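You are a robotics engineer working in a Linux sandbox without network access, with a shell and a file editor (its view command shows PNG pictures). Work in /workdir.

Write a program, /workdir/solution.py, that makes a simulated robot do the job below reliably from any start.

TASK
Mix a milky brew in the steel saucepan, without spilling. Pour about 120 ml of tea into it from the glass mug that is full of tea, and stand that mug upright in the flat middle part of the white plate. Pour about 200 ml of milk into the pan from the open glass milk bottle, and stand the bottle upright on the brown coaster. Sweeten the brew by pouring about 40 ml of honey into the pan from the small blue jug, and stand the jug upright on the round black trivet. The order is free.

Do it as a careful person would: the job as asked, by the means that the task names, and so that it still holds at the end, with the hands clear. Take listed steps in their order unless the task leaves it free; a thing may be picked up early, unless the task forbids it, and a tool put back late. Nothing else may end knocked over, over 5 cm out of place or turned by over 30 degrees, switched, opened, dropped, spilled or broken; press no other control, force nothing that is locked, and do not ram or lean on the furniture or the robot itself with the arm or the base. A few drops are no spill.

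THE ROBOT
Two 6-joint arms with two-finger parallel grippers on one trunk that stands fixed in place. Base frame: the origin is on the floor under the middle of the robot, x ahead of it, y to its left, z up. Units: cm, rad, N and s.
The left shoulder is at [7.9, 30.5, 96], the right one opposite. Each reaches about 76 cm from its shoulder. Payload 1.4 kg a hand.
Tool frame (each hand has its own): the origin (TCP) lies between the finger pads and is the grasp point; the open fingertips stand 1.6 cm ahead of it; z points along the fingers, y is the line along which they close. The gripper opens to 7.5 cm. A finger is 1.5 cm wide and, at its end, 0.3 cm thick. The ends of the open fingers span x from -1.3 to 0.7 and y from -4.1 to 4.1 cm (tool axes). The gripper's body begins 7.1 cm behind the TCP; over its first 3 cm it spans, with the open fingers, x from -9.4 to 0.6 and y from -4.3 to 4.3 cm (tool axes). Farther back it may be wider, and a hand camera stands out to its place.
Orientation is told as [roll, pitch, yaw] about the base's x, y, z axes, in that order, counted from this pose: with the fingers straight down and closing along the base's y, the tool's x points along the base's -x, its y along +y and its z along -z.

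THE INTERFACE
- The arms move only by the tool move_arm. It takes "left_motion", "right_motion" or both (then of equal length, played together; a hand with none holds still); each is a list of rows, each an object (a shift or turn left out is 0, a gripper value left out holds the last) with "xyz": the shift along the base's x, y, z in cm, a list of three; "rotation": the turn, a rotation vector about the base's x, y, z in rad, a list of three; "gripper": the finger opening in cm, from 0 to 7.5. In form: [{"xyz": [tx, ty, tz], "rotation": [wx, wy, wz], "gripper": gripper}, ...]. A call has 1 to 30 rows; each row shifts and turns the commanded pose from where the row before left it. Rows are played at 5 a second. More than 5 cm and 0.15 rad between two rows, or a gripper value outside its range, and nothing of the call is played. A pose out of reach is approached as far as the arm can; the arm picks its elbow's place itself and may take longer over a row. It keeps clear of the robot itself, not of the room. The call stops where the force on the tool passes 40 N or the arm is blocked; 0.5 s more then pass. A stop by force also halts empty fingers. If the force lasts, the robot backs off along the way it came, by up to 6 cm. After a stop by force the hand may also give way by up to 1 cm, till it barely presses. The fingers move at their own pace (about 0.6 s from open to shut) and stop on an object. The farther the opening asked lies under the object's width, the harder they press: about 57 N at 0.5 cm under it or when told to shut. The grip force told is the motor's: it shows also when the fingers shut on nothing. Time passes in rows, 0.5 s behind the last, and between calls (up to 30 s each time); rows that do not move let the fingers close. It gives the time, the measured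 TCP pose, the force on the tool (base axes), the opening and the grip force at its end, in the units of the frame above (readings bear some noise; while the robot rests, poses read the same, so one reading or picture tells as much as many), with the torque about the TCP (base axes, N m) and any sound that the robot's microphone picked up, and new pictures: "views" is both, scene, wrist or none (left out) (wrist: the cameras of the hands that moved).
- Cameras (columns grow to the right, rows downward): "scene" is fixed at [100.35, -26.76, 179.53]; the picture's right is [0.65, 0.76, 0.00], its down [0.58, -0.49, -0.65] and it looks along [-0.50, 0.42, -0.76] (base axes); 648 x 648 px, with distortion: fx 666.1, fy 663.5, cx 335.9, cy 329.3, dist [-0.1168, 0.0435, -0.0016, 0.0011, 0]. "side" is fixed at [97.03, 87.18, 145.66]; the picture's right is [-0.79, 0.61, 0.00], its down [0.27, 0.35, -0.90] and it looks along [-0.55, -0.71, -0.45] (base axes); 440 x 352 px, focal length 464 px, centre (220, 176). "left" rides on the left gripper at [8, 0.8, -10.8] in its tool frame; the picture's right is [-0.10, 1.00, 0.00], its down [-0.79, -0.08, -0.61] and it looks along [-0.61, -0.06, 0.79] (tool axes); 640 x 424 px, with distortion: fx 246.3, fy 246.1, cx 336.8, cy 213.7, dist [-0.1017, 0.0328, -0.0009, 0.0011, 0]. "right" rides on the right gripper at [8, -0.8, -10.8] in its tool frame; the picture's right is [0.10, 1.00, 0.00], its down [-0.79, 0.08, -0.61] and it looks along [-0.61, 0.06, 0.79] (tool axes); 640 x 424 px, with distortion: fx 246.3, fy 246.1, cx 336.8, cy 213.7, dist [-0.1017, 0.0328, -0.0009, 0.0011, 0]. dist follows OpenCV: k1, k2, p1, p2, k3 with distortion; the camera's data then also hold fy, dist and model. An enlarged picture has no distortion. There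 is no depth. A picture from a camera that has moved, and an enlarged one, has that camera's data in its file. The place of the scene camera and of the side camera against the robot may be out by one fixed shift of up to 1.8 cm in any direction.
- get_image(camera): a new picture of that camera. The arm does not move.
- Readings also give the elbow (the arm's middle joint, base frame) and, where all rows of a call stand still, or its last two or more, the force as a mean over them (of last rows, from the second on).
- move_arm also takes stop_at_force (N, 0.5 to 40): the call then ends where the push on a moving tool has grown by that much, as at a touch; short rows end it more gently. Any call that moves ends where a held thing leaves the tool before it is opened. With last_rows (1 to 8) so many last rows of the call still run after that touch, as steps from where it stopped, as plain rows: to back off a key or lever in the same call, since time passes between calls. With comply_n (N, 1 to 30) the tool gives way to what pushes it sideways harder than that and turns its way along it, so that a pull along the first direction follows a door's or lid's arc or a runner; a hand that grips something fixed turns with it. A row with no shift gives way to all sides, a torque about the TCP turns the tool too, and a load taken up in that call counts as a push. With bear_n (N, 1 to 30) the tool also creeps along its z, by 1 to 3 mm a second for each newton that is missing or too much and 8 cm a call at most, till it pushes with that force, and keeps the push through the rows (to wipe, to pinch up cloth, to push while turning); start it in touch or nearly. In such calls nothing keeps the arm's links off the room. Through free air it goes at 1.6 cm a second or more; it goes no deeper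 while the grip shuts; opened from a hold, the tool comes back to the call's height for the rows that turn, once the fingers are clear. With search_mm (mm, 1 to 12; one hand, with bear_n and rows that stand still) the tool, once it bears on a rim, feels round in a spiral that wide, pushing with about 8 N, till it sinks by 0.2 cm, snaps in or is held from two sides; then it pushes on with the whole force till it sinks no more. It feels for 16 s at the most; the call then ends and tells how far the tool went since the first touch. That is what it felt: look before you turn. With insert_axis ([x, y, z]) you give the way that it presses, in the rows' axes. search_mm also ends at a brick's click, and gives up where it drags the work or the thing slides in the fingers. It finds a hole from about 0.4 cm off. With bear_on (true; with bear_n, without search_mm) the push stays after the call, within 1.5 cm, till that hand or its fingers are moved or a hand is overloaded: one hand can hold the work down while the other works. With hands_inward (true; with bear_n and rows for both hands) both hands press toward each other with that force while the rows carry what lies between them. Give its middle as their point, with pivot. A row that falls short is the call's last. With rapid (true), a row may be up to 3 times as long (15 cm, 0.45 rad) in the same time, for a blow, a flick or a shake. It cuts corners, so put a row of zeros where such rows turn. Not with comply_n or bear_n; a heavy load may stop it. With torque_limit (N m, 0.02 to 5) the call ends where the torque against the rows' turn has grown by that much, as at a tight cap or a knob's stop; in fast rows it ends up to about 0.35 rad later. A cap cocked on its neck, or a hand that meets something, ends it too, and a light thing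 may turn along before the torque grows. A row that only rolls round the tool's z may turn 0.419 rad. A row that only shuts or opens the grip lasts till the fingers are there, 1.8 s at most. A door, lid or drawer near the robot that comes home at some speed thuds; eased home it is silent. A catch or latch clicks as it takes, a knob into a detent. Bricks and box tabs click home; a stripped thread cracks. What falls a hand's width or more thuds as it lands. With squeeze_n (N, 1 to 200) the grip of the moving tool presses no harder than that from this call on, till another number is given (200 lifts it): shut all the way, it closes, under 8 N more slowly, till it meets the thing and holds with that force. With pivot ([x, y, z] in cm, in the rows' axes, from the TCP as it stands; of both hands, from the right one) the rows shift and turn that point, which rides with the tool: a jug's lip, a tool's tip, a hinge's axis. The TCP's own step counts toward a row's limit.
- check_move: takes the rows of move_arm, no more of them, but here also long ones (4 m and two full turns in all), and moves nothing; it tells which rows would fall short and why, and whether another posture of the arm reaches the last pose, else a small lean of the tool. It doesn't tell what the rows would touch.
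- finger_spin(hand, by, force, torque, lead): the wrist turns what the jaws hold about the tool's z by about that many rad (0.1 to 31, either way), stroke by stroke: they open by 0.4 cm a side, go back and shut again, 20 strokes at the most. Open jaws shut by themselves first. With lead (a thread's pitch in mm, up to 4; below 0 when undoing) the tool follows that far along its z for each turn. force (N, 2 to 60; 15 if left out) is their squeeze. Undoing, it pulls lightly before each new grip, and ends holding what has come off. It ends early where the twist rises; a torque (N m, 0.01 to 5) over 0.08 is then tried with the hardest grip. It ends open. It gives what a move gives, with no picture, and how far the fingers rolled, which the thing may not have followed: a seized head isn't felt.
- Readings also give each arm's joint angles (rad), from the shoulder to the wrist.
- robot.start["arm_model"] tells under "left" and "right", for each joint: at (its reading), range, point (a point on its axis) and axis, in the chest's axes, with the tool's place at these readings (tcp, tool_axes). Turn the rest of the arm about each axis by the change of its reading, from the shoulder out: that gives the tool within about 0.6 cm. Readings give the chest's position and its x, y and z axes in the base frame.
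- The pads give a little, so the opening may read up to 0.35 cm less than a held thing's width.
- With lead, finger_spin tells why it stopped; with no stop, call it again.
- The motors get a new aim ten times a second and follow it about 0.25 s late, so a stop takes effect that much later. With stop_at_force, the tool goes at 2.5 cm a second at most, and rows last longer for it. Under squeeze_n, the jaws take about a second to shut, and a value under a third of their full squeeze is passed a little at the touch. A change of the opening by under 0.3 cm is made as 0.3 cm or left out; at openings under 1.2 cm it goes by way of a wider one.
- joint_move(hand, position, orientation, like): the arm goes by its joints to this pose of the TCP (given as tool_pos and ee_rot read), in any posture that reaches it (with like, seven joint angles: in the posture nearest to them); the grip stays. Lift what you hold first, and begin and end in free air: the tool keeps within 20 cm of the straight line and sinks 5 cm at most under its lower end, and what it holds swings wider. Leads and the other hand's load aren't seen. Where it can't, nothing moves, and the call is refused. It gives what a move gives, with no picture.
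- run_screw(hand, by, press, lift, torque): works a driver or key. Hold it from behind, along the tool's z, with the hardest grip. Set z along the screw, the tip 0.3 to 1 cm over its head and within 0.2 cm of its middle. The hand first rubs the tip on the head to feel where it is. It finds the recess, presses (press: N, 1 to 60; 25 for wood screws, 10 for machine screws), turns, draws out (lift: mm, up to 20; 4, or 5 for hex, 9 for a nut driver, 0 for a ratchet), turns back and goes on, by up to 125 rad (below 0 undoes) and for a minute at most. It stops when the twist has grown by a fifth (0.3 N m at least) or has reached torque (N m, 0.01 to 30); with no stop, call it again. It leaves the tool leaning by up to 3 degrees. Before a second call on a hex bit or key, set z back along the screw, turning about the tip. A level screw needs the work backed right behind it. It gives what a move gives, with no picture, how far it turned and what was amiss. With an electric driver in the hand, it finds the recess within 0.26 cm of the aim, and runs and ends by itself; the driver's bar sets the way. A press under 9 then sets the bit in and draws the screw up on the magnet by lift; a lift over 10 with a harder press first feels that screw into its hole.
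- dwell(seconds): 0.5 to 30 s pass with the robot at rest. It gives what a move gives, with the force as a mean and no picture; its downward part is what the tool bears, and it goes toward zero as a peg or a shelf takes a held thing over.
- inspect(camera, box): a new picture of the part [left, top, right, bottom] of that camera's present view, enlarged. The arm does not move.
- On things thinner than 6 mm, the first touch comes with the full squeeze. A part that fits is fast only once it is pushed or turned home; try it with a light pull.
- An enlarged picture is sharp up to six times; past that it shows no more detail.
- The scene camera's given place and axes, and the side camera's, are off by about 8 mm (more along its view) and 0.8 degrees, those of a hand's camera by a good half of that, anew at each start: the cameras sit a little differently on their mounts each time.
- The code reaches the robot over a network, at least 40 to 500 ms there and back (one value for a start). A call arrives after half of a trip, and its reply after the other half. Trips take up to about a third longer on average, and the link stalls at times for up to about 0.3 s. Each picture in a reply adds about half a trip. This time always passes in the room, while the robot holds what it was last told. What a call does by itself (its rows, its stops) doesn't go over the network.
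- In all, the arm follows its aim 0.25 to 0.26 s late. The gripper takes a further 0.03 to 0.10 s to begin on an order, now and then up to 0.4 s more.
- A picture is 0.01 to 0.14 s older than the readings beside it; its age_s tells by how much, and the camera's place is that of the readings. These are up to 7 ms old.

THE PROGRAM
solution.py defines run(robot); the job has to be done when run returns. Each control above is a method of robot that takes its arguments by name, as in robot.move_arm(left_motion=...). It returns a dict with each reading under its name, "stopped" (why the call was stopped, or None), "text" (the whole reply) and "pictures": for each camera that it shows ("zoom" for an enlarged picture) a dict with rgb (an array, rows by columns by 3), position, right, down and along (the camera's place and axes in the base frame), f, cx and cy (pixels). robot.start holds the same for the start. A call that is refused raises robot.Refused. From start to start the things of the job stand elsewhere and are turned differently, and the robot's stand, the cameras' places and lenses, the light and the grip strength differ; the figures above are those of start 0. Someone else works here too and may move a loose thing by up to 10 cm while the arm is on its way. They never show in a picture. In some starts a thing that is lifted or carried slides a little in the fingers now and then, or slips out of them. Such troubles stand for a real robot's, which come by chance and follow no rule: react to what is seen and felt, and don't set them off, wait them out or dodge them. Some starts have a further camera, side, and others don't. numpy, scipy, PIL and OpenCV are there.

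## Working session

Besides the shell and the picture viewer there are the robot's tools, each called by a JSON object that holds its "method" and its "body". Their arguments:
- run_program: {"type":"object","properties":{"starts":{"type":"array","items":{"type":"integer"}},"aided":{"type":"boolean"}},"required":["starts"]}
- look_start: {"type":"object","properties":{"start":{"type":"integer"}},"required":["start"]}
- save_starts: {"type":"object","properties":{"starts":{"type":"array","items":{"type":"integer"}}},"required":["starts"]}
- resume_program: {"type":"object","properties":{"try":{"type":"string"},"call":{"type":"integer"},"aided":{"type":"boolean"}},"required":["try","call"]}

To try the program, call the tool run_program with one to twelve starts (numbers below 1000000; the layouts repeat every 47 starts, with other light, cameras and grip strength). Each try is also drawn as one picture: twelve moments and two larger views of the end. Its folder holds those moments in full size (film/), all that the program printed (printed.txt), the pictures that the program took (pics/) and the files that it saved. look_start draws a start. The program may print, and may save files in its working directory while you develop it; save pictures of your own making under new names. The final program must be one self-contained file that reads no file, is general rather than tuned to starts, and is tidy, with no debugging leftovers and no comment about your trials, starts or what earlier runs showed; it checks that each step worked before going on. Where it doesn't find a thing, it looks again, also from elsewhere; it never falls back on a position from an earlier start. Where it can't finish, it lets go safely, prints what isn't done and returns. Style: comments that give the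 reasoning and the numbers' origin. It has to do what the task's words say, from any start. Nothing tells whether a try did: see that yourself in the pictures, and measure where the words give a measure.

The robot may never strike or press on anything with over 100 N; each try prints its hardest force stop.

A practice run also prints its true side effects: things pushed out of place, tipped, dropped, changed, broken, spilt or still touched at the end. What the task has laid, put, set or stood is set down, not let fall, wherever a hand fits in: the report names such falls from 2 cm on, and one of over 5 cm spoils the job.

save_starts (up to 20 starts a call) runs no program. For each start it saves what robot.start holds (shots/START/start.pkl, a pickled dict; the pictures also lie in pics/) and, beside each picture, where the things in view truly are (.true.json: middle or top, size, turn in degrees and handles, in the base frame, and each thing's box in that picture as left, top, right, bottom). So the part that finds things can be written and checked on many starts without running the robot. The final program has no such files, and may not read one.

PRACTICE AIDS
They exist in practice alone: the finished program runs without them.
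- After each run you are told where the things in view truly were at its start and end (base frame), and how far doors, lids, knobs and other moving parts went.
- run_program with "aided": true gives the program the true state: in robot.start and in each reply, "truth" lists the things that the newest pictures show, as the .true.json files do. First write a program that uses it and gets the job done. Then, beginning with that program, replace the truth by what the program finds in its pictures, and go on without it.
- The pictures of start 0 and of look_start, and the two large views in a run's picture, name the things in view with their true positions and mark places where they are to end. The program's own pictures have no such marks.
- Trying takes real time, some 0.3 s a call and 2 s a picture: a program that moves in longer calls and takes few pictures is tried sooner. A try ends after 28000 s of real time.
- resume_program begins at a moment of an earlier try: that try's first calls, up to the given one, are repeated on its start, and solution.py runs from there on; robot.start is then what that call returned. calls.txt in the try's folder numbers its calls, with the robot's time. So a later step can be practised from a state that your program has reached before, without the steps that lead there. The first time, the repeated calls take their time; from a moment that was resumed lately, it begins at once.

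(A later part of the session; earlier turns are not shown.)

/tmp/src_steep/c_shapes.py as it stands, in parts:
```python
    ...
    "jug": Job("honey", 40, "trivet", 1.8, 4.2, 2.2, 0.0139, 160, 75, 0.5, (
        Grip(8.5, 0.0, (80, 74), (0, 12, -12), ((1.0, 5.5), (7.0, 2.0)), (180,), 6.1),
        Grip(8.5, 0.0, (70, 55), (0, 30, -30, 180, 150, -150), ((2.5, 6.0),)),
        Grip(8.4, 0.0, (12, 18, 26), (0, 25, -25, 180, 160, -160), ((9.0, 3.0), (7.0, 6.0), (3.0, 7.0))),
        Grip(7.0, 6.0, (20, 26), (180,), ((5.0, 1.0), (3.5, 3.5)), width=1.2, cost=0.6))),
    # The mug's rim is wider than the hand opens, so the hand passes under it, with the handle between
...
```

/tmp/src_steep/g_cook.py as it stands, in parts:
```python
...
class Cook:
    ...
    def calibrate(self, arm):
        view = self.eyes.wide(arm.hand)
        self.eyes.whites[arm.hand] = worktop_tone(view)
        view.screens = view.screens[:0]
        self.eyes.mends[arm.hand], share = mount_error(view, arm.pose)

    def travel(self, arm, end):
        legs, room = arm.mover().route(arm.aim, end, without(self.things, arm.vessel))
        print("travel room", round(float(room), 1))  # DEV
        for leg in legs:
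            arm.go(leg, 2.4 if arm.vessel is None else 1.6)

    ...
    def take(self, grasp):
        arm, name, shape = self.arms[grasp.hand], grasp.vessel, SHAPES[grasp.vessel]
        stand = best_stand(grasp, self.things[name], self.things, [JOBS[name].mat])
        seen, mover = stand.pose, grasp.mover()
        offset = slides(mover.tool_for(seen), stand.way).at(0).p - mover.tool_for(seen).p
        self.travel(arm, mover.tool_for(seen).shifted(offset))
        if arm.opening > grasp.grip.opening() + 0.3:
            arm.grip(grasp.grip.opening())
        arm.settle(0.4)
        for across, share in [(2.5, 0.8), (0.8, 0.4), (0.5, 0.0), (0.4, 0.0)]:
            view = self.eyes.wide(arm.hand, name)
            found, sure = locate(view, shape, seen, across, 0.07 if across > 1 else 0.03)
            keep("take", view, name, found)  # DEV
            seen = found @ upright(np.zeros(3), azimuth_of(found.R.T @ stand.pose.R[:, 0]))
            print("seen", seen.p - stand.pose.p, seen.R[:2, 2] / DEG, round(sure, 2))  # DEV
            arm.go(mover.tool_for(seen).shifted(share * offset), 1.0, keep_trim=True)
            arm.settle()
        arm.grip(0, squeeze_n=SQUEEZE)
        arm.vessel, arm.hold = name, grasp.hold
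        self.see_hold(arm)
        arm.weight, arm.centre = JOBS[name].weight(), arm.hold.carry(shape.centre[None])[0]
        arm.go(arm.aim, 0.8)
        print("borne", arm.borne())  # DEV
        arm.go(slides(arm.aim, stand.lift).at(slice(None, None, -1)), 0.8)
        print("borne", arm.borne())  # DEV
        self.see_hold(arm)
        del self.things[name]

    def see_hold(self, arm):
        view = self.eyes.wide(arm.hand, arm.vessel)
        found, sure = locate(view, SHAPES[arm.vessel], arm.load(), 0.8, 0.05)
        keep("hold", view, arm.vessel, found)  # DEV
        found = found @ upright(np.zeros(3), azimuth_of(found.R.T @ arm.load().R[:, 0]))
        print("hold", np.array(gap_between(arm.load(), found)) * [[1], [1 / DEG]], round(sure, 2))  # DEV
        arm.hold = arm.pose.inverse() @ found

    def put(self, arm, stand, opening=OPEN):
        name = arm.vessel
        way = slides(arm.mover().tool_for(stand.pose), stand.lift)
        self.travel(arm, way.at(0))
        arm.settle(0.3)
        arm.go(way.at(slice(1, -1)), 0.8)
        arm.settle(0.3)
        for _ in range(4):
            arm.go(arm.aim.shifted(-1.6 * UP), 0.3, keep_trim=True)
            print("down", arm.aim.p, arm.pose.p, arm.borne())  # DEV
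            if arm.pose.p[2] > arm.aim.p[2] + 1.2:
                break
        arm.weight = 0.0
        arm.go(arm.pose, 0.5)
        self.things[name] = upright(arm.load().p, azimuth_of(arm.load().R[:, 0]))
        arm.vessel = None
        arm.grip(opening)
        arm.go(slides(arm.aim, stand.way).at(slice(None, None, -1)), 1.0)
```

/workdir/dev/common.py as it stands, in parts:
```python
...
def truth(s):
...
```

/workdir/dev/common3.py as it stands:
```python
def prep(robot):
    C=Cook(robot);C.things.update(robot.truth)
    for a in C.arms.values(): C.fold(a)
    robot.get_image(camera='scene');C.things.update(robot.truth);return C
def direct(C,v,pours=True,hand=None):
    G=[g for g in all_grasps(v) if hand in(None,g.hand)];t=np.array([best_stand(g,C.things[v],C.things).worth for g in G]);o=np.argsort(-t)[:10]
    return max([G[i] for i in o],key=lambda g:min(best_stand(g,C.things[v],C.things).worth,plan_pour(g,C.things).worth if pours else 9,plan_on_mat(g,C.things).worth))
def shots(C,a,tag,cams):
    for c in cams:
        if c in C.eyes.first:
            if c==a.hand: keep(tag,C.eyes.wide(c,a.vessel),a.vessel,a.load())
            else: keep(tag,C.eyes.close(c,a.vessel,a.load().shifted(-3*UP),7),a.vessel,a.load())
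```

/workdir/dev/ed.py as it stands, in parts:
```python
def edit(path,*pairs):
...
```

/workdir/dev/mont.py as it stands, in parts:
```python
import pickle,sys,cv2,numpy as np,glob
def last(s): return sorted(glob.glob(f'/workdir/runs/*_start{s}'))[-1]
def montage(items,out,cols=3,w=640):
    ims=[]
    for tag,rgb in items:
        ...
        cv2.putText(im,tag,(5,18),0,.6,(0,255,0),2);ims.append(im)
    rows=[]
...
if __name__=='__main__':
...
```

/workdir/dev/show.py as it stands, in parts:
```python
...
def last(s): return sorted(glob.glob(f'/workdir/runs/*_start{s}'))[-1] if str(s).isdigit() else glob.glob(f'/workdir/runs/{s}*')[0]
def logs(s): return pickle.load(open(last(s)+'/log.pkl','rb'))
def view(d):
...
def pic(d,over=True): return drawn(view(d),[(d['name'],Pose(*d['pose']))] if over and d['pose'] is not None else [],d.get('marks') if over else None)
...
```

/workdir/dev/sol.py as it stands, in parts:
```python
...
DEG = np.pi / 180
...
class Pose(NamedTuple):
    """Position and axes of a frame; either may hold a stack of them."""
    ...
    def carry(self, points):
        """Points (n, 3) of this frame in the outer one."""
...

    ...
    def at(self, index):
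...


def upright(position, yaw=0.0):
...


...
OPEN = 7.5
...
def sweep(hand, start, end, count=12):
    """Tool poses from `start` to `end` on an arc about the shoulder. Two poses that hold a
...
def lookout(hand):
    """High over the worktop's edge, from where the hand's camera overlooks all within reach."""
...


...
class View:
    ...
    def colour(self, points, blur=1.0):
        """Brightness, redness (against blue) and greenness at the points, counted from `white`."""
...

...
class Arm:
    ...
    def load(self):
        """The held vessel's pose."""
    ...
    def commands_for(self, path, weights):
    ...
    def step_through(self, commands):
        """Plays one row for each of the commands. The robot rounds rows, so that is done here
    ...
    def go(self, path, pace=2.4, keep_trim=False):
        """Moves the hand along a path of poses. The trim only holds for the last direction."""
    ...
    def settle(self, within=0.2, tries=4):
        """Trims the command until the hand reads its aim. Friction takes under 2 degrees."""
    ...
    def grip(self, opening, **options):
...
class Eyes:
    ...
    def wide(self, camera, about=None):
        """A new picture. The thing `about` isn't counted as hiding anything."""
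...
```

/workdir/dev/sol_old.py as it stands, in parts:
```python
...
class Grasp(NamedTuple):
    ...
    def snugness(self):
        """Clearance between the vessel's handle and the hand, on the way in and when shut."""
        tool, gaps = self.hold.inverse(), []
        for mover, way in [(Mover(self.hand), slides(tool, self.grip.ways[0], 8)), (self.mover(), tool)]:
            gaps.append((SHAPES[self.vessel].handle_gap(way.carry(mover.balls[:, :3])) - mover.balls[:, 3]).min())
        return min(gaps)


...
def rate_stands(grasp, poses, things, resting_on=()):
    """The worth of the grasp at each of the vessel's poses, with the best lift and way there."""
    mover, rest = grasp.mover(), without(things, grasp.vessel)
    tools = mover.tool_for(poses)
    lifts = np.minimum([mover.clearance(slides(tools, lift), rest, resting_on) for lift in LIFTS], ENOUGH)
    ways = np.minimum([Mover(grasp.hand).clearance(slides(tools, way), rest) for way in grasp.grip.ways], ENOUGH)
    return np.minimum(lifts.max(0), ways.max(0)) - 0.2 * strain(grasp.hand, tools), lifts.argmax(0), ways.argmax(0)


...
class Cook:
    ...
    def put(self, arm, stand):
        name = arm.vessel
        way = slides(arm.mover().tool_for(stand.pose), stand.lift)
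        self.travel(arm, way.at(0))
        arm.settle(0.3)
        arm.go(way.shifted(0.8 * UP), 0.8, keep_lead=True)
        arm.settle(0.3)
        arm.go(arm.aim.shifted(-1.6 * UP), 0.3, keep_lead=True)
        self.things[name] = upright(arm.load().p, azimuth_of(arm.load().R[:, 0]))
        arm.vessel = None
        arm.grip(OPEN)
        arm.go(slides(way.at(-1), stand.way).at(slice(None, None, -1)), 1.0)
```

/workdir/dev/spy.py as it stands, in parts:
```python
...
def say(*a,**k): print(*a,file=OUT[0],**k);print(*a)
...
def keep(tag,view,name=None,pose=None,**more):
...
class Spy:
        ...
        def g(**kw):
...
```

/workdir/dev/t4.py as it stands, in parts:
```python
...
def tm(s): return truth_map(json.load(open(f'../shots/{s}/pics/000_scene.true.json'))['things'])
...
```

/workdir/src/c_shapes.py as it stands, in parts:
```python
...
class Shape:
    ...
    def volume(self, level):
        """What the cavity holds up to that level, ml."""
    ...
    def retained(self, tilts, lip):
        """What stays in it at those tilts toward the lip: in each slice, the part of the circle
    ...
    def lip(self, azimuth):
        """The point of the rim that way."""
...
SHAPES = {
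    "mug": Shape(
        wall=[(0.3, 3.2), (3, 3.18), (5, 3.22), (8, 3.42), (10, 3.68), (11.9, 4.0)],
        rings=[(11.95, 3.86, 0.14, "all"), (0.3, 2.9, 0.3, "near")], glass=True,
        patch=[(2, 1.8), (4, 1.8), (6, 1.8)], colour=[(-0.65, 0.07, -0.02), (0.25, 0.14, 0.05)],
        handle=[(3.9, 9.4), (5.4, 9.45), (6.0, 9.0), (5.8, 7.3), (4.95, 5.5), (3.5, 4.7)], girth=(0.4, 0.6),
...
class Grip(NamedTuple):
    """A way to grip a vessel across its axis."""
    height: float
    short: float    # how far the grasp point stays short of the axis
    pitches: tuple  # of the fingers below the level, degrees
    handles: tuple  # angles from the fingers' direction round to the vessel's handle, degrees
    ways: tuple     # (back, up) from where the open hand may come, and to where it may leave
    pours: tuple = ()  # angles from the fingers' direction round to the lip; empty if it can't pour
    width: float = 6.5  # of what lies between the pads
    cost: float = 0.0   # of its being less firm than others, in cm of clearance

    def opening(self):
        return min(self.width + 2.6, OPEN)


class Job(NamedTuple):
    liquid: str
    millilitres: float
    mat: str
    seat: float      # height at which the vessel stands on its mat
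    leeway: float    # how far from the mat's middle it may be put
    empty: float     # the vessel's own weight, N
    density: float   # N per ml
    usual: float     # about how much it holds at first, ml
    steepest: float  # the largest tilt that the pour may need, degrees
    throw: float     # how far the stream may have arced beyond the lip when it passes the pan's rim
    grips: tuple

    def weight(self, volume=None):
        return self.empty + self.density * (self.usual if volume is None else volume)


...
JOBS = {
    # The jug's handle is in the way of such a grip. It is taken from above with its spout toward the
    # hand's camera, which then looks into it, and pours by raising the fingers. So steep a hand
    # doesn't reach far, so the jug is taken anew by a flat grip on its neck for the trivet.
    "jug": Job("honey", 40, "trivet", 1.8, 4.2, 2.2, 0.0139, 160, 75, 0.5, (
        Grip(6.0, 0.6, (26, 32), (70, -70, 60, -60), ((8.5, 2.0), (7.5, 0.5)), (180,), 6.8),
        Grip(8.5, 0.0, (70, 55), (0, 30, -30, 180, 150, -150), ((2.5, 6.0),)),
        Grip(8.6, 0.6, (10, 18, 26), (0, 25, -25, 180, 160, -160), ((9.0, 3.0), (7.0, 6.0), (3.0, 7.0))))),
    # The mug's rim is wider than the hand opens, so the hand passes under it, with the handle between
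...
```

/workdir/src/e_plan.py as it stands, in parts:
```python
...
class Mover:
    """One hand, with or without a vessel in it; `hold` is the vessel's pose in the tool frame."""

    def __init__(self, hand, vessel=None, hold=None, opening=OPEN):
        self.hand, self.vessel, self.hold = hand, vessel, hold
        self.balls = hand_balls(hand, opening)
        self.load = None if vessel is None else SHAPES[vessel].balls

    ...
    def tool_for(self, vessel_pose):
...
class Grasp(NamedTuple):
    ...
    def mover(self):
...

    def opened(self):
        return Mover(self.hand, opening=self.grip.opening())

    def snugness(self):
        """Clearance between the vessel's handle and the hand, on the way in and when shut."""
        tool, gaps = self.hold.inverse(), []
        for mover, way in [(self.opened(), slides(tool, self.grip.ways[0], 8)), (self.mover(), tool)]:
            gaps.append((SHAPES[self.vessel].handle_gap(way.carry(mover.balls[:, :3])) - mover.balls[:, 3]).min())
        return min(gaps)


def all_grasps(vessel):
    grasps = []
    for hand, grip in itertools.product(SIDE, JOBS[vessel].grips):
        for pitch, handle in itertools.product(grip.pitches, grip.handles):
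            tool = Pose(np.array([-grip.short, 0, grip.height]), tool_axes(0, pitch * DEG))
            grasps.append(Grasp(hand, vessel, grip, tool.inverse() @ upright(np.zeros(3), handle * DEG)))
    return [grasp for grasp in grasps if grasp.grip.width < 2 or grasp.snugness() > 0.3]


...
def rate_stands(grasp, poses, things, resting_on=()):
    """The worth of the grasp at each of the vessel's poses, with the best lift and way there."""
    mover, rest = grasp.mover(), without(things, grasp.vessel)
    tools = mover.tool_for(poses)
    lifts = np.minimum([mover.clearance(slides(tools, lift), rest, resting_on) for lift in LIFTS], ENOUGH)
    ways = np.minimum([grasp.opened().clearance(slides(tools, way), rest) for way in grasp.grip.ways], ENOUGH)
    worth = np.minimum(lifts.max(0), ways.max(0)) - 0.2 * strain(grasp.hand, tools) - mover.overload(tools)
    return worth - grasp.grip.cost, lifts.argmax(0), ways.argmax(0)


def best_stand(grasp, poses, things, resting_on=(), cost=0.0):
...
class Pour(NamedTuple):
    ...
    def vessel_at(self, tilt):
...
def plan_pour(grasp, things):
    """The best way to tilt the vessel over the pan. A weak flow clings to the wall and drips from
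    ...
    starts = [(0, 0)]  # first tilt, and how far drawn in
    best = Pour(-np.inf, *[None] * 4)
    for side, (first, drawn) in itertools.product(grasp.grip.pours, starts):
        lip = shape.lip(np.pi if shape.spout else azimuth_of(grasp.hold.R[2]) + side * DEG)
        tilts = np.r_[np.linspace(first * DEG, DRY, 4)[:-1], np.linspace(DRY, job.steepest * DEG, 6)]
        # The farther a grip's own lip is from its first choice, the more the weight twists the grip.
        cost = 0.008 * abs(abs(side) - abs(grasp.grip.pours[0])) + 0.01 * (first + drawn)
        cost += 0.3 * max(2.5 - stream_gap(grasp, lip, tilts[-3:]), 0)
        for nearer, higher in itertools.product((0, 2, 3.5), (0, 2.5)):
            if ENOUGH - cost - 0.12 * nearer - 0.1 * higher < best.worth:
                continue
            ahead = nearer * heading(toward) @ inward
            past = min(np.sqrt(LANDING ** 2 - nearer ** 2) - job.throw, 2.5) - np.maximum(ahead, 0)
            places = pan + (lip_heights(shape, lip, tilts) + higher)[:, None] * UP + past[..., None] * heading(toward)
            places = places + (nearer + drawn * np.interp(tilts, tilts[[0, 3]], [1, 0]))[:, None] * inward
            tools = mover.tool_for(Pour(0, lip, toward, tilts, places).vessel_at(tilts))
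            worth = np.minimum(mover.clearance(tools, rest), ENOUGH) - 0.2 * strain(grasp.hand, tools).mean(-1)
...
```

```bash
cd /workdir/dev; export OMP_NUM_THREADS=1 OPENBLAS_NUM_THREADS=1; cp /tmp/src_steep/* ../src/; python3 - <<'E'
from ed import edit
edit('c_shapes.py',("Grip(8.5, 0.0, (80, 74)","Grip(8.4, 0.6, (80, 74)"),
("(3.0, 7.0))),\n        Grip(7.0, 6.0, (20, 26), (180,), ((5.0, 1.0), (3.5, 3.5)), width=1.2, cost=0.6))),","(3.0, 7.0))))),"),
("Grip(8.4, 0.0, (12, 18, 26)","Grip(8.4, 0.5, (10, 18, 26)"),
("    cost: float = 0.0 ","\n\nclass Job",""),('"trivet", 1.8, 4.2, 2.2, 0.0139, 160, 75,','"trivet", 1.8, 4.5, 2.2, 0.0139, 125, 76,'))
edit('e_plan.py',("\n    def opened(self):\n        return Mover(self.hand, opening=self.grip.opening())\n",""),("self.opened()","Mover(self.hand)"),("grasp.opened()","Mover(grasp.hand)"),
("grasp.grip.width < 2 or ",""),("worth - grasp.grip.cost,","worth,"))
edit('g_cook.py',("        if arm.opening > grasp.grip.opening() + 0.3:\n            arm.grip(grasp.grip.opening())\n",""),(", opening=OPEN):","):"),("arm.grip(opening)","arm.grip(OPEN)"))
E
cat >> common3.py <<'E'
def tru(robot,v):
    t=[t for t in robot.raw if NAMES.get(t['name'])==v]
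    return (t[0]['centre'],t[0]['yaw'],t[0]['tilt']) if t else ([0]*3,0,0)
def tip(C,a,P,tilts,V):
    path=a.mover().tool_for(P.vessel_at(np.array(tilts,float)*DEG));a.aim=path.at(-1);a.weight=JOBS[a.vessel].weight(V)
    a.step_through(a.commands_for(path,a.weight))
def tilt_of(a): return round(np.degrees(np.arccos(a.load().R[2,2])),1)
SHAPES['pan2']=SHAPES['pan']
def off_pan(g,T):
    "a pour onto the table"
    best=None
    for p in [T['coaster'].p*[1,1,0]+[0,0,90],T['plate'].p*[1,1,0]+[0,0,90],T['pan'].p+[-10,20,0],T['pan'].p+[-6,-32,0]]:
        P=plan_pour(g,dict(T,pan2=T['pan'],pan=upright(p,0)))
        if best is None or P.worth>best.worth: best=P
    return best
E
cat > p8.py <<'E'
def main(robot):
    C=prep(robot);T=C.things;v='jug'
    G=[g for g in all_grasps(v) if g.grip.pours];g=max(G,key=lambda g:best_stand(g,T[v],T).worth);a=C.arms[g.hand]
    a.go(sweep(a.hand,a.aim,lookout(a.hand)));C.calibrate(a);home=T[v]
    C.take(g);P=off_pan(g._replace(hold=a.hold),T);t0=P.tilts[0]/DEG
    C.travel(a,a.mover().tool_for(P.vessel_at(P.tilts[0])));a.settle(.3);shots(C,a,'gauge',[a.hand])
    a.go(a.mover().tool_for(P.vessel_at(np.linspace(t0,39,6)*DEG)),1.6);a.settle(.3)
    top={21:58,26:66,34:62}.get(int(round(T['jug'].p[1])) if 0 else 0,66)
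    for th in np.arange(42,top+.1,1.5):
        tip(C,a,P,[th,th],125);keep(f't{th}',C.eyes.wide(a.hand,v),v,a.load(),t=a.time,tilt=tilt_of(a),true=tru(robot,v)[2])
    for k in range(4):
        robot.dwell(seconds=1.5);keep(f'hold',C.eyes.wide(a.hand,v),v,a.load(),t=a.time,tilt=tilt_of(a),true=tru(robot,v)[2])
    say([(d['tilt'],d['true']) for d in VIEWS if 'tilt' in d][::4])
    tip(C,a,P,[60,54,48,42,39,39],100)
    a.go(a.mover().tool_for(P.vessel_at(np.linspace(39,t0,6)*DEG)),1.6);C.see_hold(a)
    C.put(a,best_stand(g._replace(hold=a.hold),home,T));C.travel(a,lookout(a.hand))
E
./build.sh spy.py common3.py p8.py
```

```text
(no output)
```

{"method": "run_program", "body": {"starts": [13,26,34], "aided": true}}

```text
start 13: the program ran to its end; ended at 117 s after 80 calls; force stops 0; side effects: milk jug tipped; spilled 46 ml or g; something was spilt; picture: runs/021_start13/film.png
truly, at the start (base frame, cm): glass mug middle [51.1, 5.9, 96.1], turned -135.0 degrees; steel saucepan middle [57.0, 16.0, 96.2], turned -90.0 degrees; white plate top [46.6, -18.4, 90.8], turned -85.0 degrees; glass milk bottle middle [63.2, 46.2, 99.4], turned 173.0 degrees; coaster top [49.4, 57.6, 90.6], turned 11.0 degrees; milk jug middle [40.4, 27.8, 95.0], turned 78.0 degrees; trivet top [70.0, 2.0, 91.8], turned -90.0 degrees; teaspoon middle [45.0, -40.0, 90.7], turned 0.0 degrees; white plate middle [46.6, -18.4, 91.0], turned -85.0 degrees; coaster middle [49.4, 57.6, 90.3], turned 11.0 degrees; tea cupboard drawer middle [59.2, -37.5, 77.9], slid to 0.0 (shut 0.0, open 47.5); top drawer unit drawer middle [59.1, 25.0, 77.9], slid to 0.0 (shut 0.0, open 47.5); tea strainer middle [66.5, -25.0, 92.4], turned 82.0 degrees; second drawer unit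 drawer middle [59.1, 25.0, 63.5], slid to 0.0 (shut 0.0, open 47.5); ginger slice middle [69.8, -49.2, 91.7], turned -90.0 degrees; ginger slice middle [68.2, -53.7, 91.7], turned -43.0 degrees
truly, at the end (base frame, cm): glass mug middle [51.1, 5.9, 96.1], turned -135.0 degrees; steel saucepan middle [57.1, 16.0, 96.2], turned -90.0 degrees; white plate top [46.6, -18.4, 90.8], turned -85.0 degrees; glass milk bottle middle [63.2, 46.2, 99.4], turned 173.0 degrees; coaster top [49.4, 57.6, 90.6], turned 11.0 degrees; milk jug middle [43.1, 28.5, 92.9], turned 153.0 degrees; trivet top [70.0, 2.0, 91.8], turned -90.0 degrees; teaspoon middle [45.0, -40.0, 90.7], turned 0.0 degrees; coaster middle [49.4, 57.6, 90.3], turned 11.0 degrees
truly, parts that move: tea cupboard drawer slides from 0 (shut) to 475 (open) mm: 0 at the start, 0 to 0 on the way, 0 at the end; top drawer unit drawer slides from 0 (shut) to 475 (open) mm: 0 at the start, 0 to 0 on the way, 0 at the end; second drawer unit drawer slides from 0 (shut) to 475 (open) mm: 0 at the start, 0 to 0 on the way, 0 at the end; cooktop plus key slides from 0 (shut) to 2 (open) mm: -0 at the start, -0 to -0 on the way, -0 at the end; cooktop minus key slides from 0 (shut) to 2 (open) mm: -0 at the start, -0 to -0 on the way, -0 at the end; cooktop power key slides from 0 (shut) to 2 (open) mm: -0 at the start, -0 to -0 on the way, -0 at the end; pan cupboard drawer slides from 0 (shut) to 475 (open) mm: 0 at the start, 0 to 0 on the way, 0 at the end
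[(np.float64(41.3), 6), (np.float64(47.7), 6), (np.float64(53.7), 10), (np.float64(60.0), 16), (np.float64(65.9), 22), (np.float64(65.9), 21)]

start 26: the program ran to its end; ended at 104 s after 81 calls; force stops 0; side effects: none; picture: runs/021_start26/film.png
truly, at the start (base frame, cm): glass mug middle [51.1, 5.9, 96.1], turned -135.0 degrees; steel saucepan middle [57.0, 16.0, 96.2], turned -90.0 degrees; white plate top [44.6, -14.7, 90.8], turned -86.0 degrees; glass milk bottle middle [51.3, 52.6, 99.4], turned 76.0 degrees; coaster top [38.9, 48.4, 90.6], turned 173.0 degrees; milk jug middle [41.8, 20.5, 95.0], turned -85.0 degrees; trivet top [70.0, 2.0, 91.8], turned -90.0 degrees; coaster middle [38.9, 48.4, 90.3], turned 173.0 degrees; teaspoon middle [45.0, -40.0, 90.7], turned 0.0 degrees; white plate middle [44.6, -14.7, 91.0], turned -86.0 degrees; tea cupboard drawer middle [59.2, -37.5, 77.9], slid to 0.0 (shut 0.0, open 47.5); top drawer unit drawer middle [59.1, 25.0, 77.9], slid to 0.0 (shut 0.0, open 47.5); tea strainer middle [66.5, -25.0, 92.4], turned 82.0 degrees; second drawer unit drawer middle [59.1, 25.0, 63.5], slid to 0.0 (shut 0.0, open 47.5); ginger slice middle [69.8, -49.2, 91.7], turned -90.0 degrees; ginger slice middle [68.2, -53.7, 91.7], turned -43.0 degrees
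truly, at the end (base frame, cm): glass mug middle [51.1, 5.9, 96.1], turned -135.0 degrees; steel saucepan middle [57.0, 16.0, 96.2], turned -90.0 degrees; white plate top [44.6, -14.7, 90.8], turned -86.0 degrees; glass milk bottle middle [51.3, 52.6, 99.4], turned 76.0 degrees; coaster top [38.9, 48.4, 90.6], turned 173.0 degrees; milk jug middle [41.5, 20.5, 95.0], turned -84.0 degrees; trivet top [70.0, 2.0, 91.8], turned -90.0 degrees; coaster middle [38.9, 48.4, 90.3], turned 173.0 degrees; teaspoon middle [45.0, -40.0, 90.7], turned 0.0 degrees
truly, parts that move: tea cupboard drawer slides from 0 (shut) to 475 (open) mm: 0 at the start, 0 to 0 on the way, 0 at the end; top drawer unit drawer slides from 0 (shut) to 475 (open) mm: 0 at the start, 0 to 0 on the way, 0 at the end; second drawer unit drawer slides from 0 (shut) to 475 (open) mm: 0 at the start, 0 to 0 on the way, 0 at the end; cooktop plus key slides from 0 (shut) to 2 (open) mm: -0 at the start, -0 to -0 on the way, -0 at the end
[(np.float64(41.8), 43), (np.float64(47.9), 49), (np.float64(54.0), 55), (np.float64(59.7), 61), (np.float64(65.7), 67), (np.float64(65.7), 67)]

start 34: the program ran to its end; ended at 114 s after 85 calls; force stops 0; side effects: none; picture: runs/021_start34/film.png
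truly, at the start (base frame, cm): glass mug middle [51.1, 5.9, 96.1], turned -135.0 degrees; steel saucepan middle [57.0, 16.0, 96.2], turned -90.0 degrees; white plate top [43.4, -19.6, 90.8], turned 5.0 degrees; glass milk bottle middle [63.5, 43.4, 99.4], turned -170.0 degrees; coaster top [47.9, 44.3, 90.6], turned 1.0 degrees; milk jug middle [40.7, 27.3, 95.0], turned -85.0 degrees; trivet top [70.0, 2.0, 91.8], turned -90.0 degrees; teaspoon middle [45.0, -40.0, 90.7], turned 0.0 degrees; white plate middle [43.4, -19.6, 91.0], turned 5.0 degrees; coaster middle [47.9, 44.3, 90.3], turned 1.0 degrees; tea cupboard drawer middle [59.2, -37.5, 77.9], slid to 0.0 (shut 0.0, open 47.5); tea strainer middle [66.5, -25.0, 92.4], turned 82.0 degrees; ginger slice middle [69.8, -49.2, 91.7], turned -90.0 degrees; ginger slice middle [68.2, -53.7, 91.7], turned -43.0 degrees
truly, at the end (base frame, cm): glass mug middle [51.1, 5.9, 96.1], turned -135.0 degrees; steel saucepan middle [57.0, 16.0, 96.2], turned -90.0 degrees; white plate top [43.4, -19.6, 90.8], turned 5.0 degrees; glass milk bottle middle [63.5, 43.4, 99.4], turned -170.0 degrees; coaster top [47.9, 44.3, 90.6], turned 1.0 degrees; milk jug middle [40.7, 27.7, 95.0], turned -84.0 degrees; trivet top [70.0, 2.0, 91.8], turned -90.0 degrees; coaster middle [47.9, 44.3, 90.3], turned 1.0 degrees; teaspoon middle [45.0, -40.0, 90.7], turned 0.0 degrees; white plate middle [43.4, -19.6, 91.0], turned 5.0 degrees
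truly, parts that move: tea cupboard drawer slides from 0 (shut) to 475 (open) mm: 0 at the start, 0 to 0 on the way, 0 at the end; top drawer unit drawer slides from 0 (shut) to 475 (open) mm: 0 at the start, 0 to 0 on the way, 0 at the end; cooktop plus key slides from 0 (shut) to 2 (open) mm: -0 at the start, -0 to -0 on the way, -0 at the end; second drawer unit drawer slides from 0 (shut) to 475 (open) mm: 0 at the start, 0 to 0 on the way, 0 at the end; cooktop minus key slides from 0 (shut) to 2 (open) mm: -0 at the start, -0 to -0 on the way, -0 at the end
[(np.float64(41.9), 45), (np.float64(47.9), 50), (np.float64(53.7), 56), (np.float64(60.1), 62), (np.float64(66.0), 68), (np.float64(66.0), 67)]
```

```bash
cd /workdir/dev; for s in 13 26 34; do grep "^   #\|hold\|^ \[" ../runs/021_start$s/out.txt | awk '/ w 6| w 5|hold|^ \[/' | cut -c1-100 | awk 'NR<=9||NR==20||NR==27' ; echo; done; python3 z.py "(-1.5,0,7.5)" 6 .5 "13:[3,4,5,6,7]" "26:[4,14,18,21,27]" "34:[4,14,18,21,27]"
```

```text
   #19 t=35.9 left n=4 [39.77 25.95 97.97] F [ 1.  -0.5  0.3] w 6.27 50.7 
hold [[-0.09 -0.03  0.28]
 [ 1.07  0.13 -0.08]] 1.06
   #21 t=38.2 left n=5 [39.68 25.89 98.04] F [ 1.4  0.2 -4.4] w 6.27 50.6 
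   #22 t=41.0 left n=10 [ 39.56  25.96 101.8 ] F [-1.1  0.2 -5.9] w 6.27 50.4 
hold [[ 0.06  0.1   0.01]
 [-0.86 -0.65 -0.08]] 1.08
   #24 t=47.2 left n=23 [ 40.8   54.7  109.61] F [ 0.1 -2.5 -4.3] w 6.27 51.0 
   #25 t=48.8 left n=4 [ 41.    54.88 109.26] F [-3.8 -3.5 -6.7] w 6.27 51.0 
   #46 t=66.8 left n=2 [ 47.79  59.27 106.93] F [ 8.8  3.8 -0.5] w 6.21 47.0 
   #60 t=77.7 left n=2 [ 47.69  58.96 106.04] F [ 3.4  1.7 -3.1] w 6.18 47.5 

   #18 t=30.7 left n=4 [41.8  22.21 98.29] F [-1.3  0.3 -0.3] w 6.22 60.2 
hold [[-0.16 -0.06  0.12]
 [-0.86  0.43  0.05]] 0.92
   #20 t=32.5 left n=5 [41.81 22.27 98.37] F [ 3.  -1.6 -1.1] w 6.22 59.9 
   #21 t=35.1 left n=10 [ 41.8   22.3  101.96] F [ 2.9 -0.6 -3.3] w 6.22 59.9 
hold [[ 0.01 -0.11 -0.04]
 [-0.28  0.03 -0.01]] 0.97
   #23 t=42.0 left n=29 [ 32.68  45.07 109.27] F [ 1.   0.1 -5.7] w 6.22 59.9 
   #25 t=44.5 left n=9 [ 39.72  49.07 108.59] F [ 3.4  1.2 -0.4] w 6.22 60.0 
   #46 t=56.5 left n=2 [ 39.43  48.89 107.28] F [ 2.4  2.3 -1.6] w 6.22 60.1 
   #68 t=73.7 left n=6 [ 39.3   48.99 108.62] F [-3.8 -1.5 -6.6] w 6.22 59.1 

   #21 t=35.8 left n=4 [40.49 29.05 98.42] F [-1.7 -0.7 -0.2] w 6.07 53.8 
hold [[-0.08  0.19 -0.13]
 [ 1.11 -1.03 -0.04]] 1.07
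   #23 t=37.9 left n=5 [40.5  29.08 98.47] F [-1.1 -1.8 -4.6] w 6.07 53.6 
   #24 t=40.5 left n=10 [ 40.44  29.1  101.95] F [-0.5 -1.6 -6. ] w 6.07 53.6 
hold [[ 0.01 -0.1   0.02]
 [-0.19 -0.14  0.02]] 1.06
   #26 t=46.7 left n=23 [ 47.75  45.4  110.  ] F [4.  1.3 0.5] w 6.07 53.7 
   #27 t=48.1 left n=4 [ 47.69  45.57 109.82] F [ 0.3 -0.5 -4. ] w 6.07 53.9 
   #47 t=63.5 left n=2 [ 47.37  45.47 107.52] F [ 4.7  1.1 -2.3] w 6.07 53.3 
   #61 t=72.5 left n=2 [ 47.02  45.36 106.44] F [ 2.9  0.7 -2.1] w 6.07 53.5 
```

View /workdir/viz/m.png

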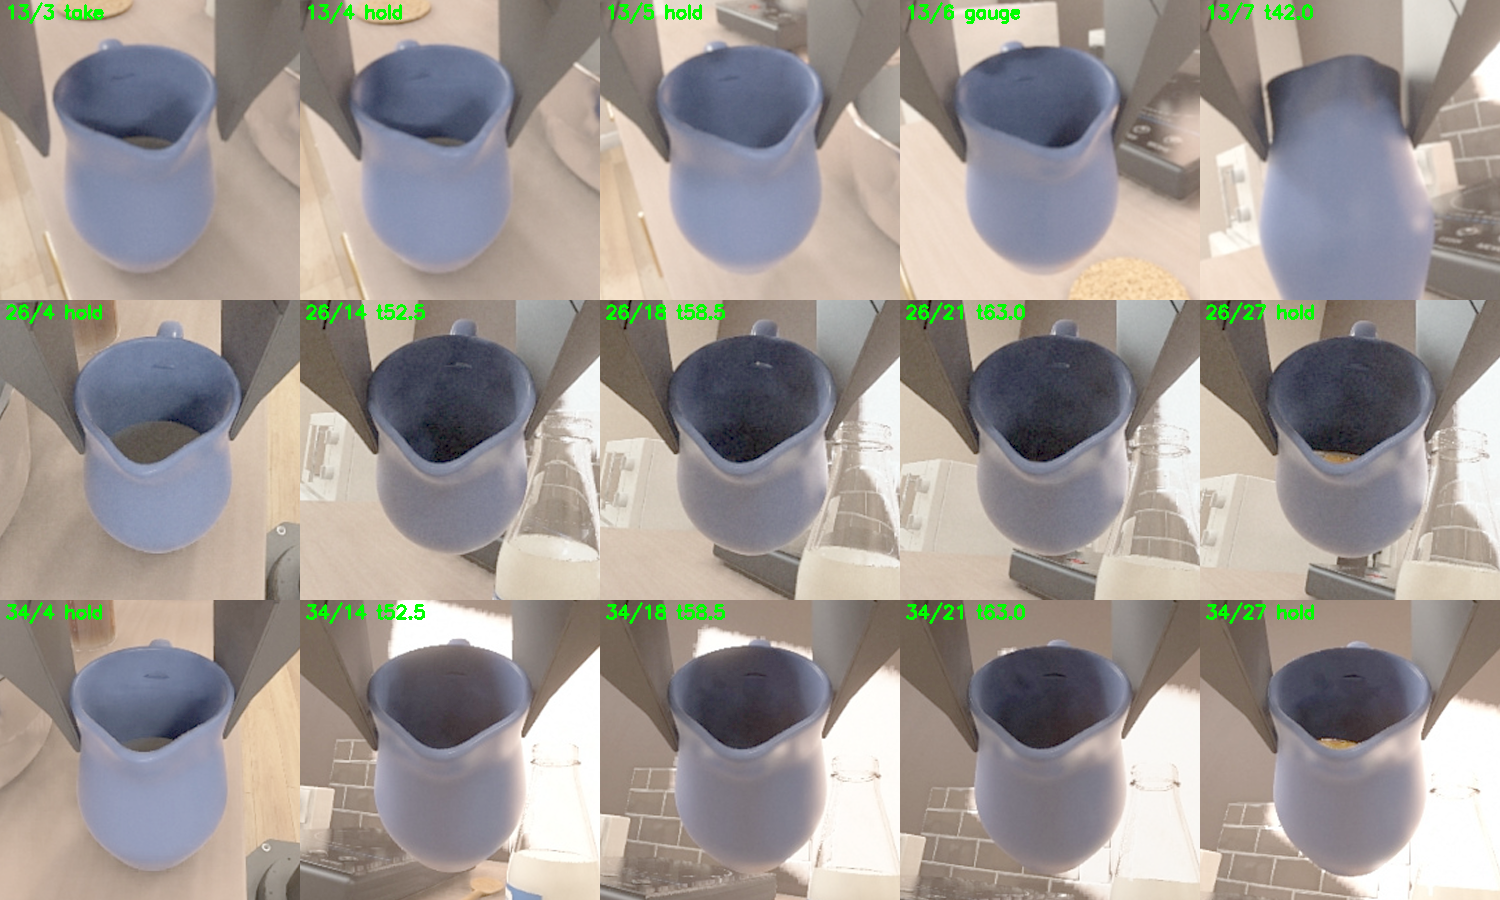

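```bash
cd /workdir/dev; python3 z.py "(-3.3,0,9.6)" 2.4 .6 "26:[21,22,23,24,27]" "34:[21,22,23,24,27]"; python3 - <<'E'
from show import *
for s in (26,34):
    L,V=logs(s);d=V[4];v=view(d);p=Pose(*d['pose']);J=SHAPES['jug']
    zs=np.arange(2,7,.2);r=np.interp(zs,*J.inside.T);print(s,(v.eye-p.p)@p.R,np.c_[zs,v.colour(p.carry(np.c_[r,0*r,zs]))[:,1]].T)
print(J.retained(np.radians(np.arange(55,91,5)),J.lip(np.pi)),J.volume(np.arange(2,6,.5)))
E
```

```text
26 [-9.85 -1.82 18.17] [[ 2.    2.2   2.4   2.6   2.8   3.    3.2   3.4   3.6   3.8   4.    4.2   4.4   4.6   4.8   5.    5.2   5.4   5.6   5.8   6.    6.2   6.4   6.6   6.8 ]
 [-0.16 -0.12 -0.1  -0.13 -0.15 -0.14 -0.13 -0.14 -0.18 -0.25 -0.44 -0.68 -0.78 -0.81 -0.83 -0.84 -0.83 -0.83 -0.81 -0.81 -0.82 -0.82 -0.81 -0.83 -0.85]]
34 [-10.95  -0.83  16.14] [[ 2.    2.2   2.4   2.6   2.8   3.    3.2   3.4   3.6   3.8   4.    4.2   4.4   4.6   4.8   5.    5.2   5.4   5.6   5.8   6.    6.2   6.4   6.6   6.8 ]
 [-0.7  -0.74 -0.75 -0.75 -0.71 -0.54 -0.3  -0.2  -0.2  -0.29 -0.48 -0.72 -0.8  -0.8  -0.81 -0.82 -0.82 -0.81 -0.82 -0.84 -0.83 -0.83 -0.83 -0.84 -0.85]]
[127.65  99.47  72.24  47.96  27.41  11.36   1.58   0.  ] [ 38.55  54.77  72.33  90.6  108.77 126.28 142.83 158.38]
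```

View /workdir/viz/m.png

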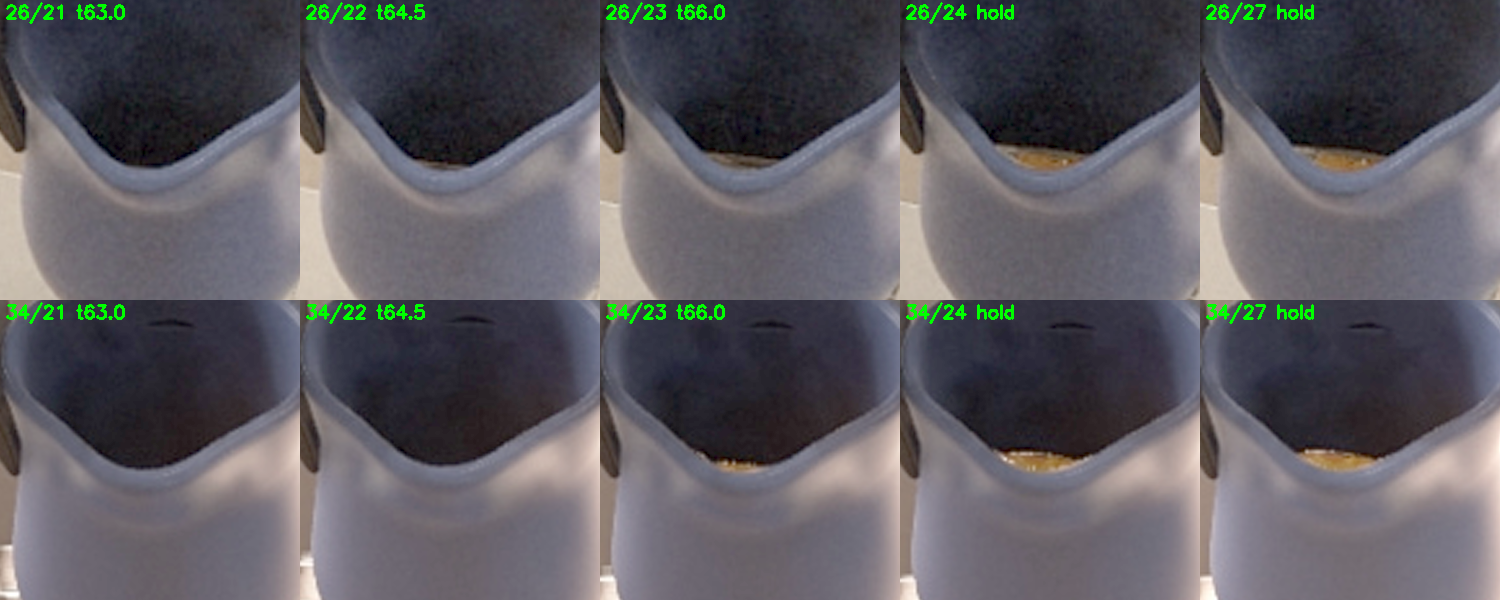

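```bash
cd /workdir/dev; python3 - <<'E'
from show import *
from mont import montage
it=[]
for s in (26,34):
    L,V=logs(s);it+=[(f'{s}/{i}',pic(V[i],False)[:,:,::-1]) for i in (25,26,28)]
    f=sorted(glob.glob(last(s)+'/film/*'));print([x.split('/')[-1] for x in f][-6:])
montage(it,'../viz/m.png',3,520)
E
```

```text
['06_53s.png', '07_65s.png', '08_72s.png', '09_88s.png', '10_94s.png', '11_104s.png']
['06_57s.png', '07_68s.png', '08_78s.png', '09_93s.png', '10_106s.png', '11_114s.png']
```

View /workdir/viz/m.png

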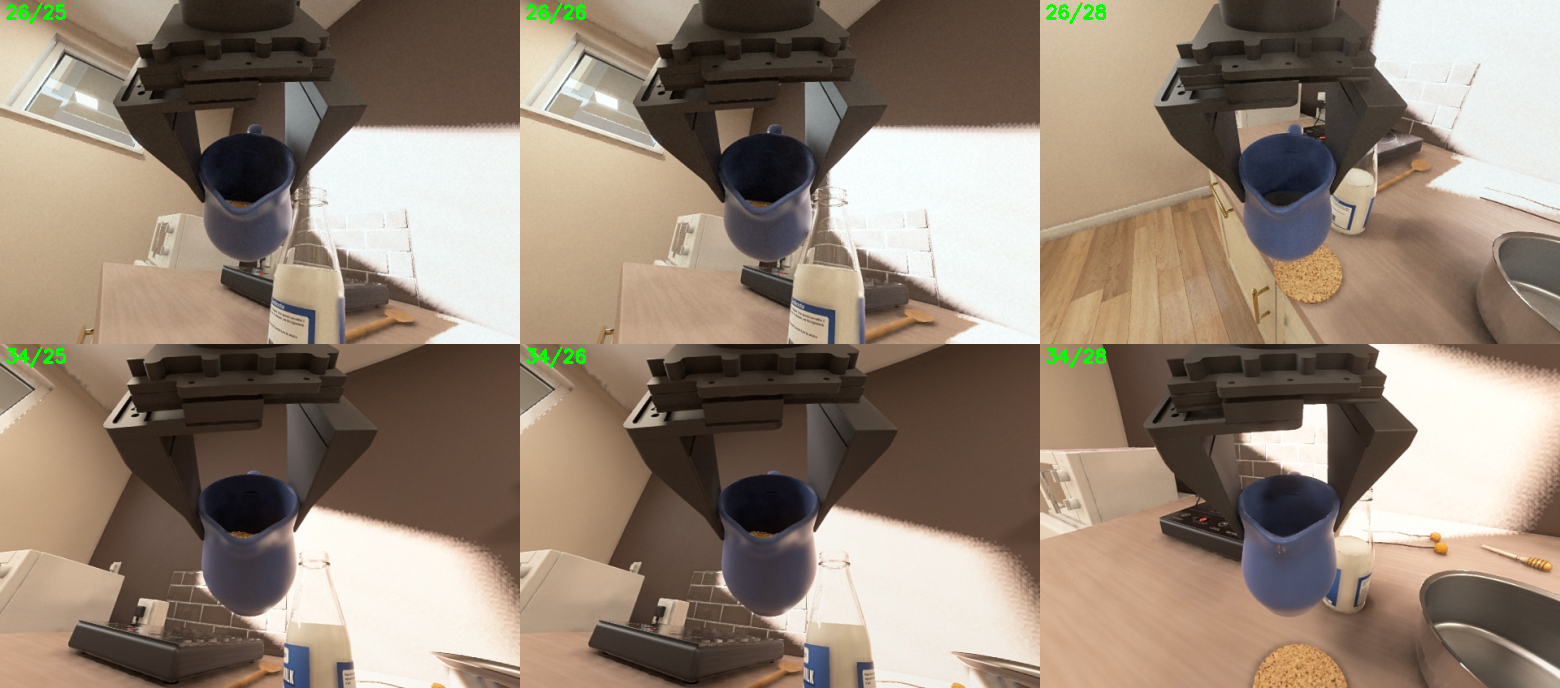

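```bash
cd /workdir/dev; export OMP_NUM_THREADS=1 OPENBLAS_NUM_THREADS=1; python3 - <<'E'
from ed import edit
edit('c_shapes.py',("Grip(8.4, 0.6, (80, 74)","Grip(8.9, 0.6, (80, 74)"),("0.0139, 125, 76,","0.0139, 100, 82,"))
edit('e_plan.py',("(0, 2, 3.5), (0, 2.5))","(0, 2, 3.5), (0, 2.5, 6))"))
E
cat > key.py <<'E'
import json,sys
from t4 import tm
print('STARTS=',{tuple(float(x) for x in tm(s)['bottle'].p[:2].round(1)):s for s in range(47)})
print('def number(robot): return min(STARTS.items(),key=lambda kv:np.hypot(*(robot.truth["bottle"].p[:2]-kv[0])))[1]')
E
./build.sh; python3 key.py > keys.py; cat > p9.py <<'E'
PLAN={13:('jug',[72]),26:('jug',[77]),34:('jug',[82]),3:('mug',[58,64,70]),6:('mug',[56,62]),9:('bottle',[84,88,92]),19:('bottle',[83,87])}
def main(robot):
    v,tops=PLAN[number(robot)];C=prep(robot);T=C.things;home=T[v]
    if v=='jug': g=max([g for g in all_grasps(v) if g.grip.pours],key=lambda g:best_stand(g,T[v],T).worth)
    else: g=direct(C,v)
    a=C.arms[g.hand];a.go(sweep(a.hand,a.aim,lookout(a.hand)));C.calibrate(a)
    C.take(g);P=off_pan(g._replace(hold=a.hold),T);t0=P.tilts[0]/DEG;V=JOBS[v].usual
    C.travel(a,a.mover().tool_for(P.vessel_at(P.tilts[0])));a.settle(.3)
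    def gauge():
        robot.dwell(seconds=1.0);C.see_hold(a);keep('gauge',C.eyes.wide(a.hand,v),v,a.load(),t=a.time,true=tru(robot,v)[2],tilt=tilt_of(a))
    ready={'jug':57,'mug':42,'bottle':72}[v]
    for top in tops:
        gauge();a.go(a.mover().tool_for(P.vessel_at(np.linspace(t0,ready,9)*DEG)),1.8);a.settle(.3)
        keep('ready',C.eyes.wide(a.hand,v),v,a.load(),t=a.time,tilt=tilt_of(a),true=tru(robot,v)[2]);say('ready',tilt_of(a),tru(robot,v)[2],a.opening,end='; ')
        if v=='jug':
            for th in np.arange(58.5,69.1,1.5):
                tip(C,a,P,[th]*3,V);keep(f't{th}',C.eyes.wide(a.hand,v),v,a.load(),t=a.time,tilt=tilt_of(a),true=tru(robot,v)[2])
            tip(C,a,P,np.linspace(69,top,5)[1:],V)
            for k in range(6):
                robot.dwell(seconds=1.0);keep(f'h{k}',C.eyes.wide(a.hand,v),v,a.load(),t=a.time,tilt=tilt_of(a),true=tru(robot,v)[2])
            say('top',tilt_of(a),tru(robot,v)[2])
            tip(C,a,P,np.r_[top-np.arange(1,6)*6,top-30],V-40)
        else:
            rate={'mug':1.,'bottle':.5}[v];n=9
            up=np.r_[np.linspace(ready,top-n*rate,5)[1:],top-rate*np.arange(n)[::-1],[top]*3];V-=60
            tip(C,a,P,np.r_[up,top-np.array([3,9,16,23,29,33])],V+30);say('t',round(a.time,1))
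        a.weight=JOBS[v].weight(V);a.go(a.mover().tool_for(P.vessel_at(np.linspace(top-33,t0,6)*DEG)),1.8);a.settle(.3)
    gauge();C.put(a,best_stand(g._replace(hold=a.hold),home,T));keep('after',C.eyes.wide(a.hand,v),v,T[v]);C.travel(a,lookout(a.hand))
E
./build.sh spy.py common3.py keys.py p9.py
```

```text
(no output)
```

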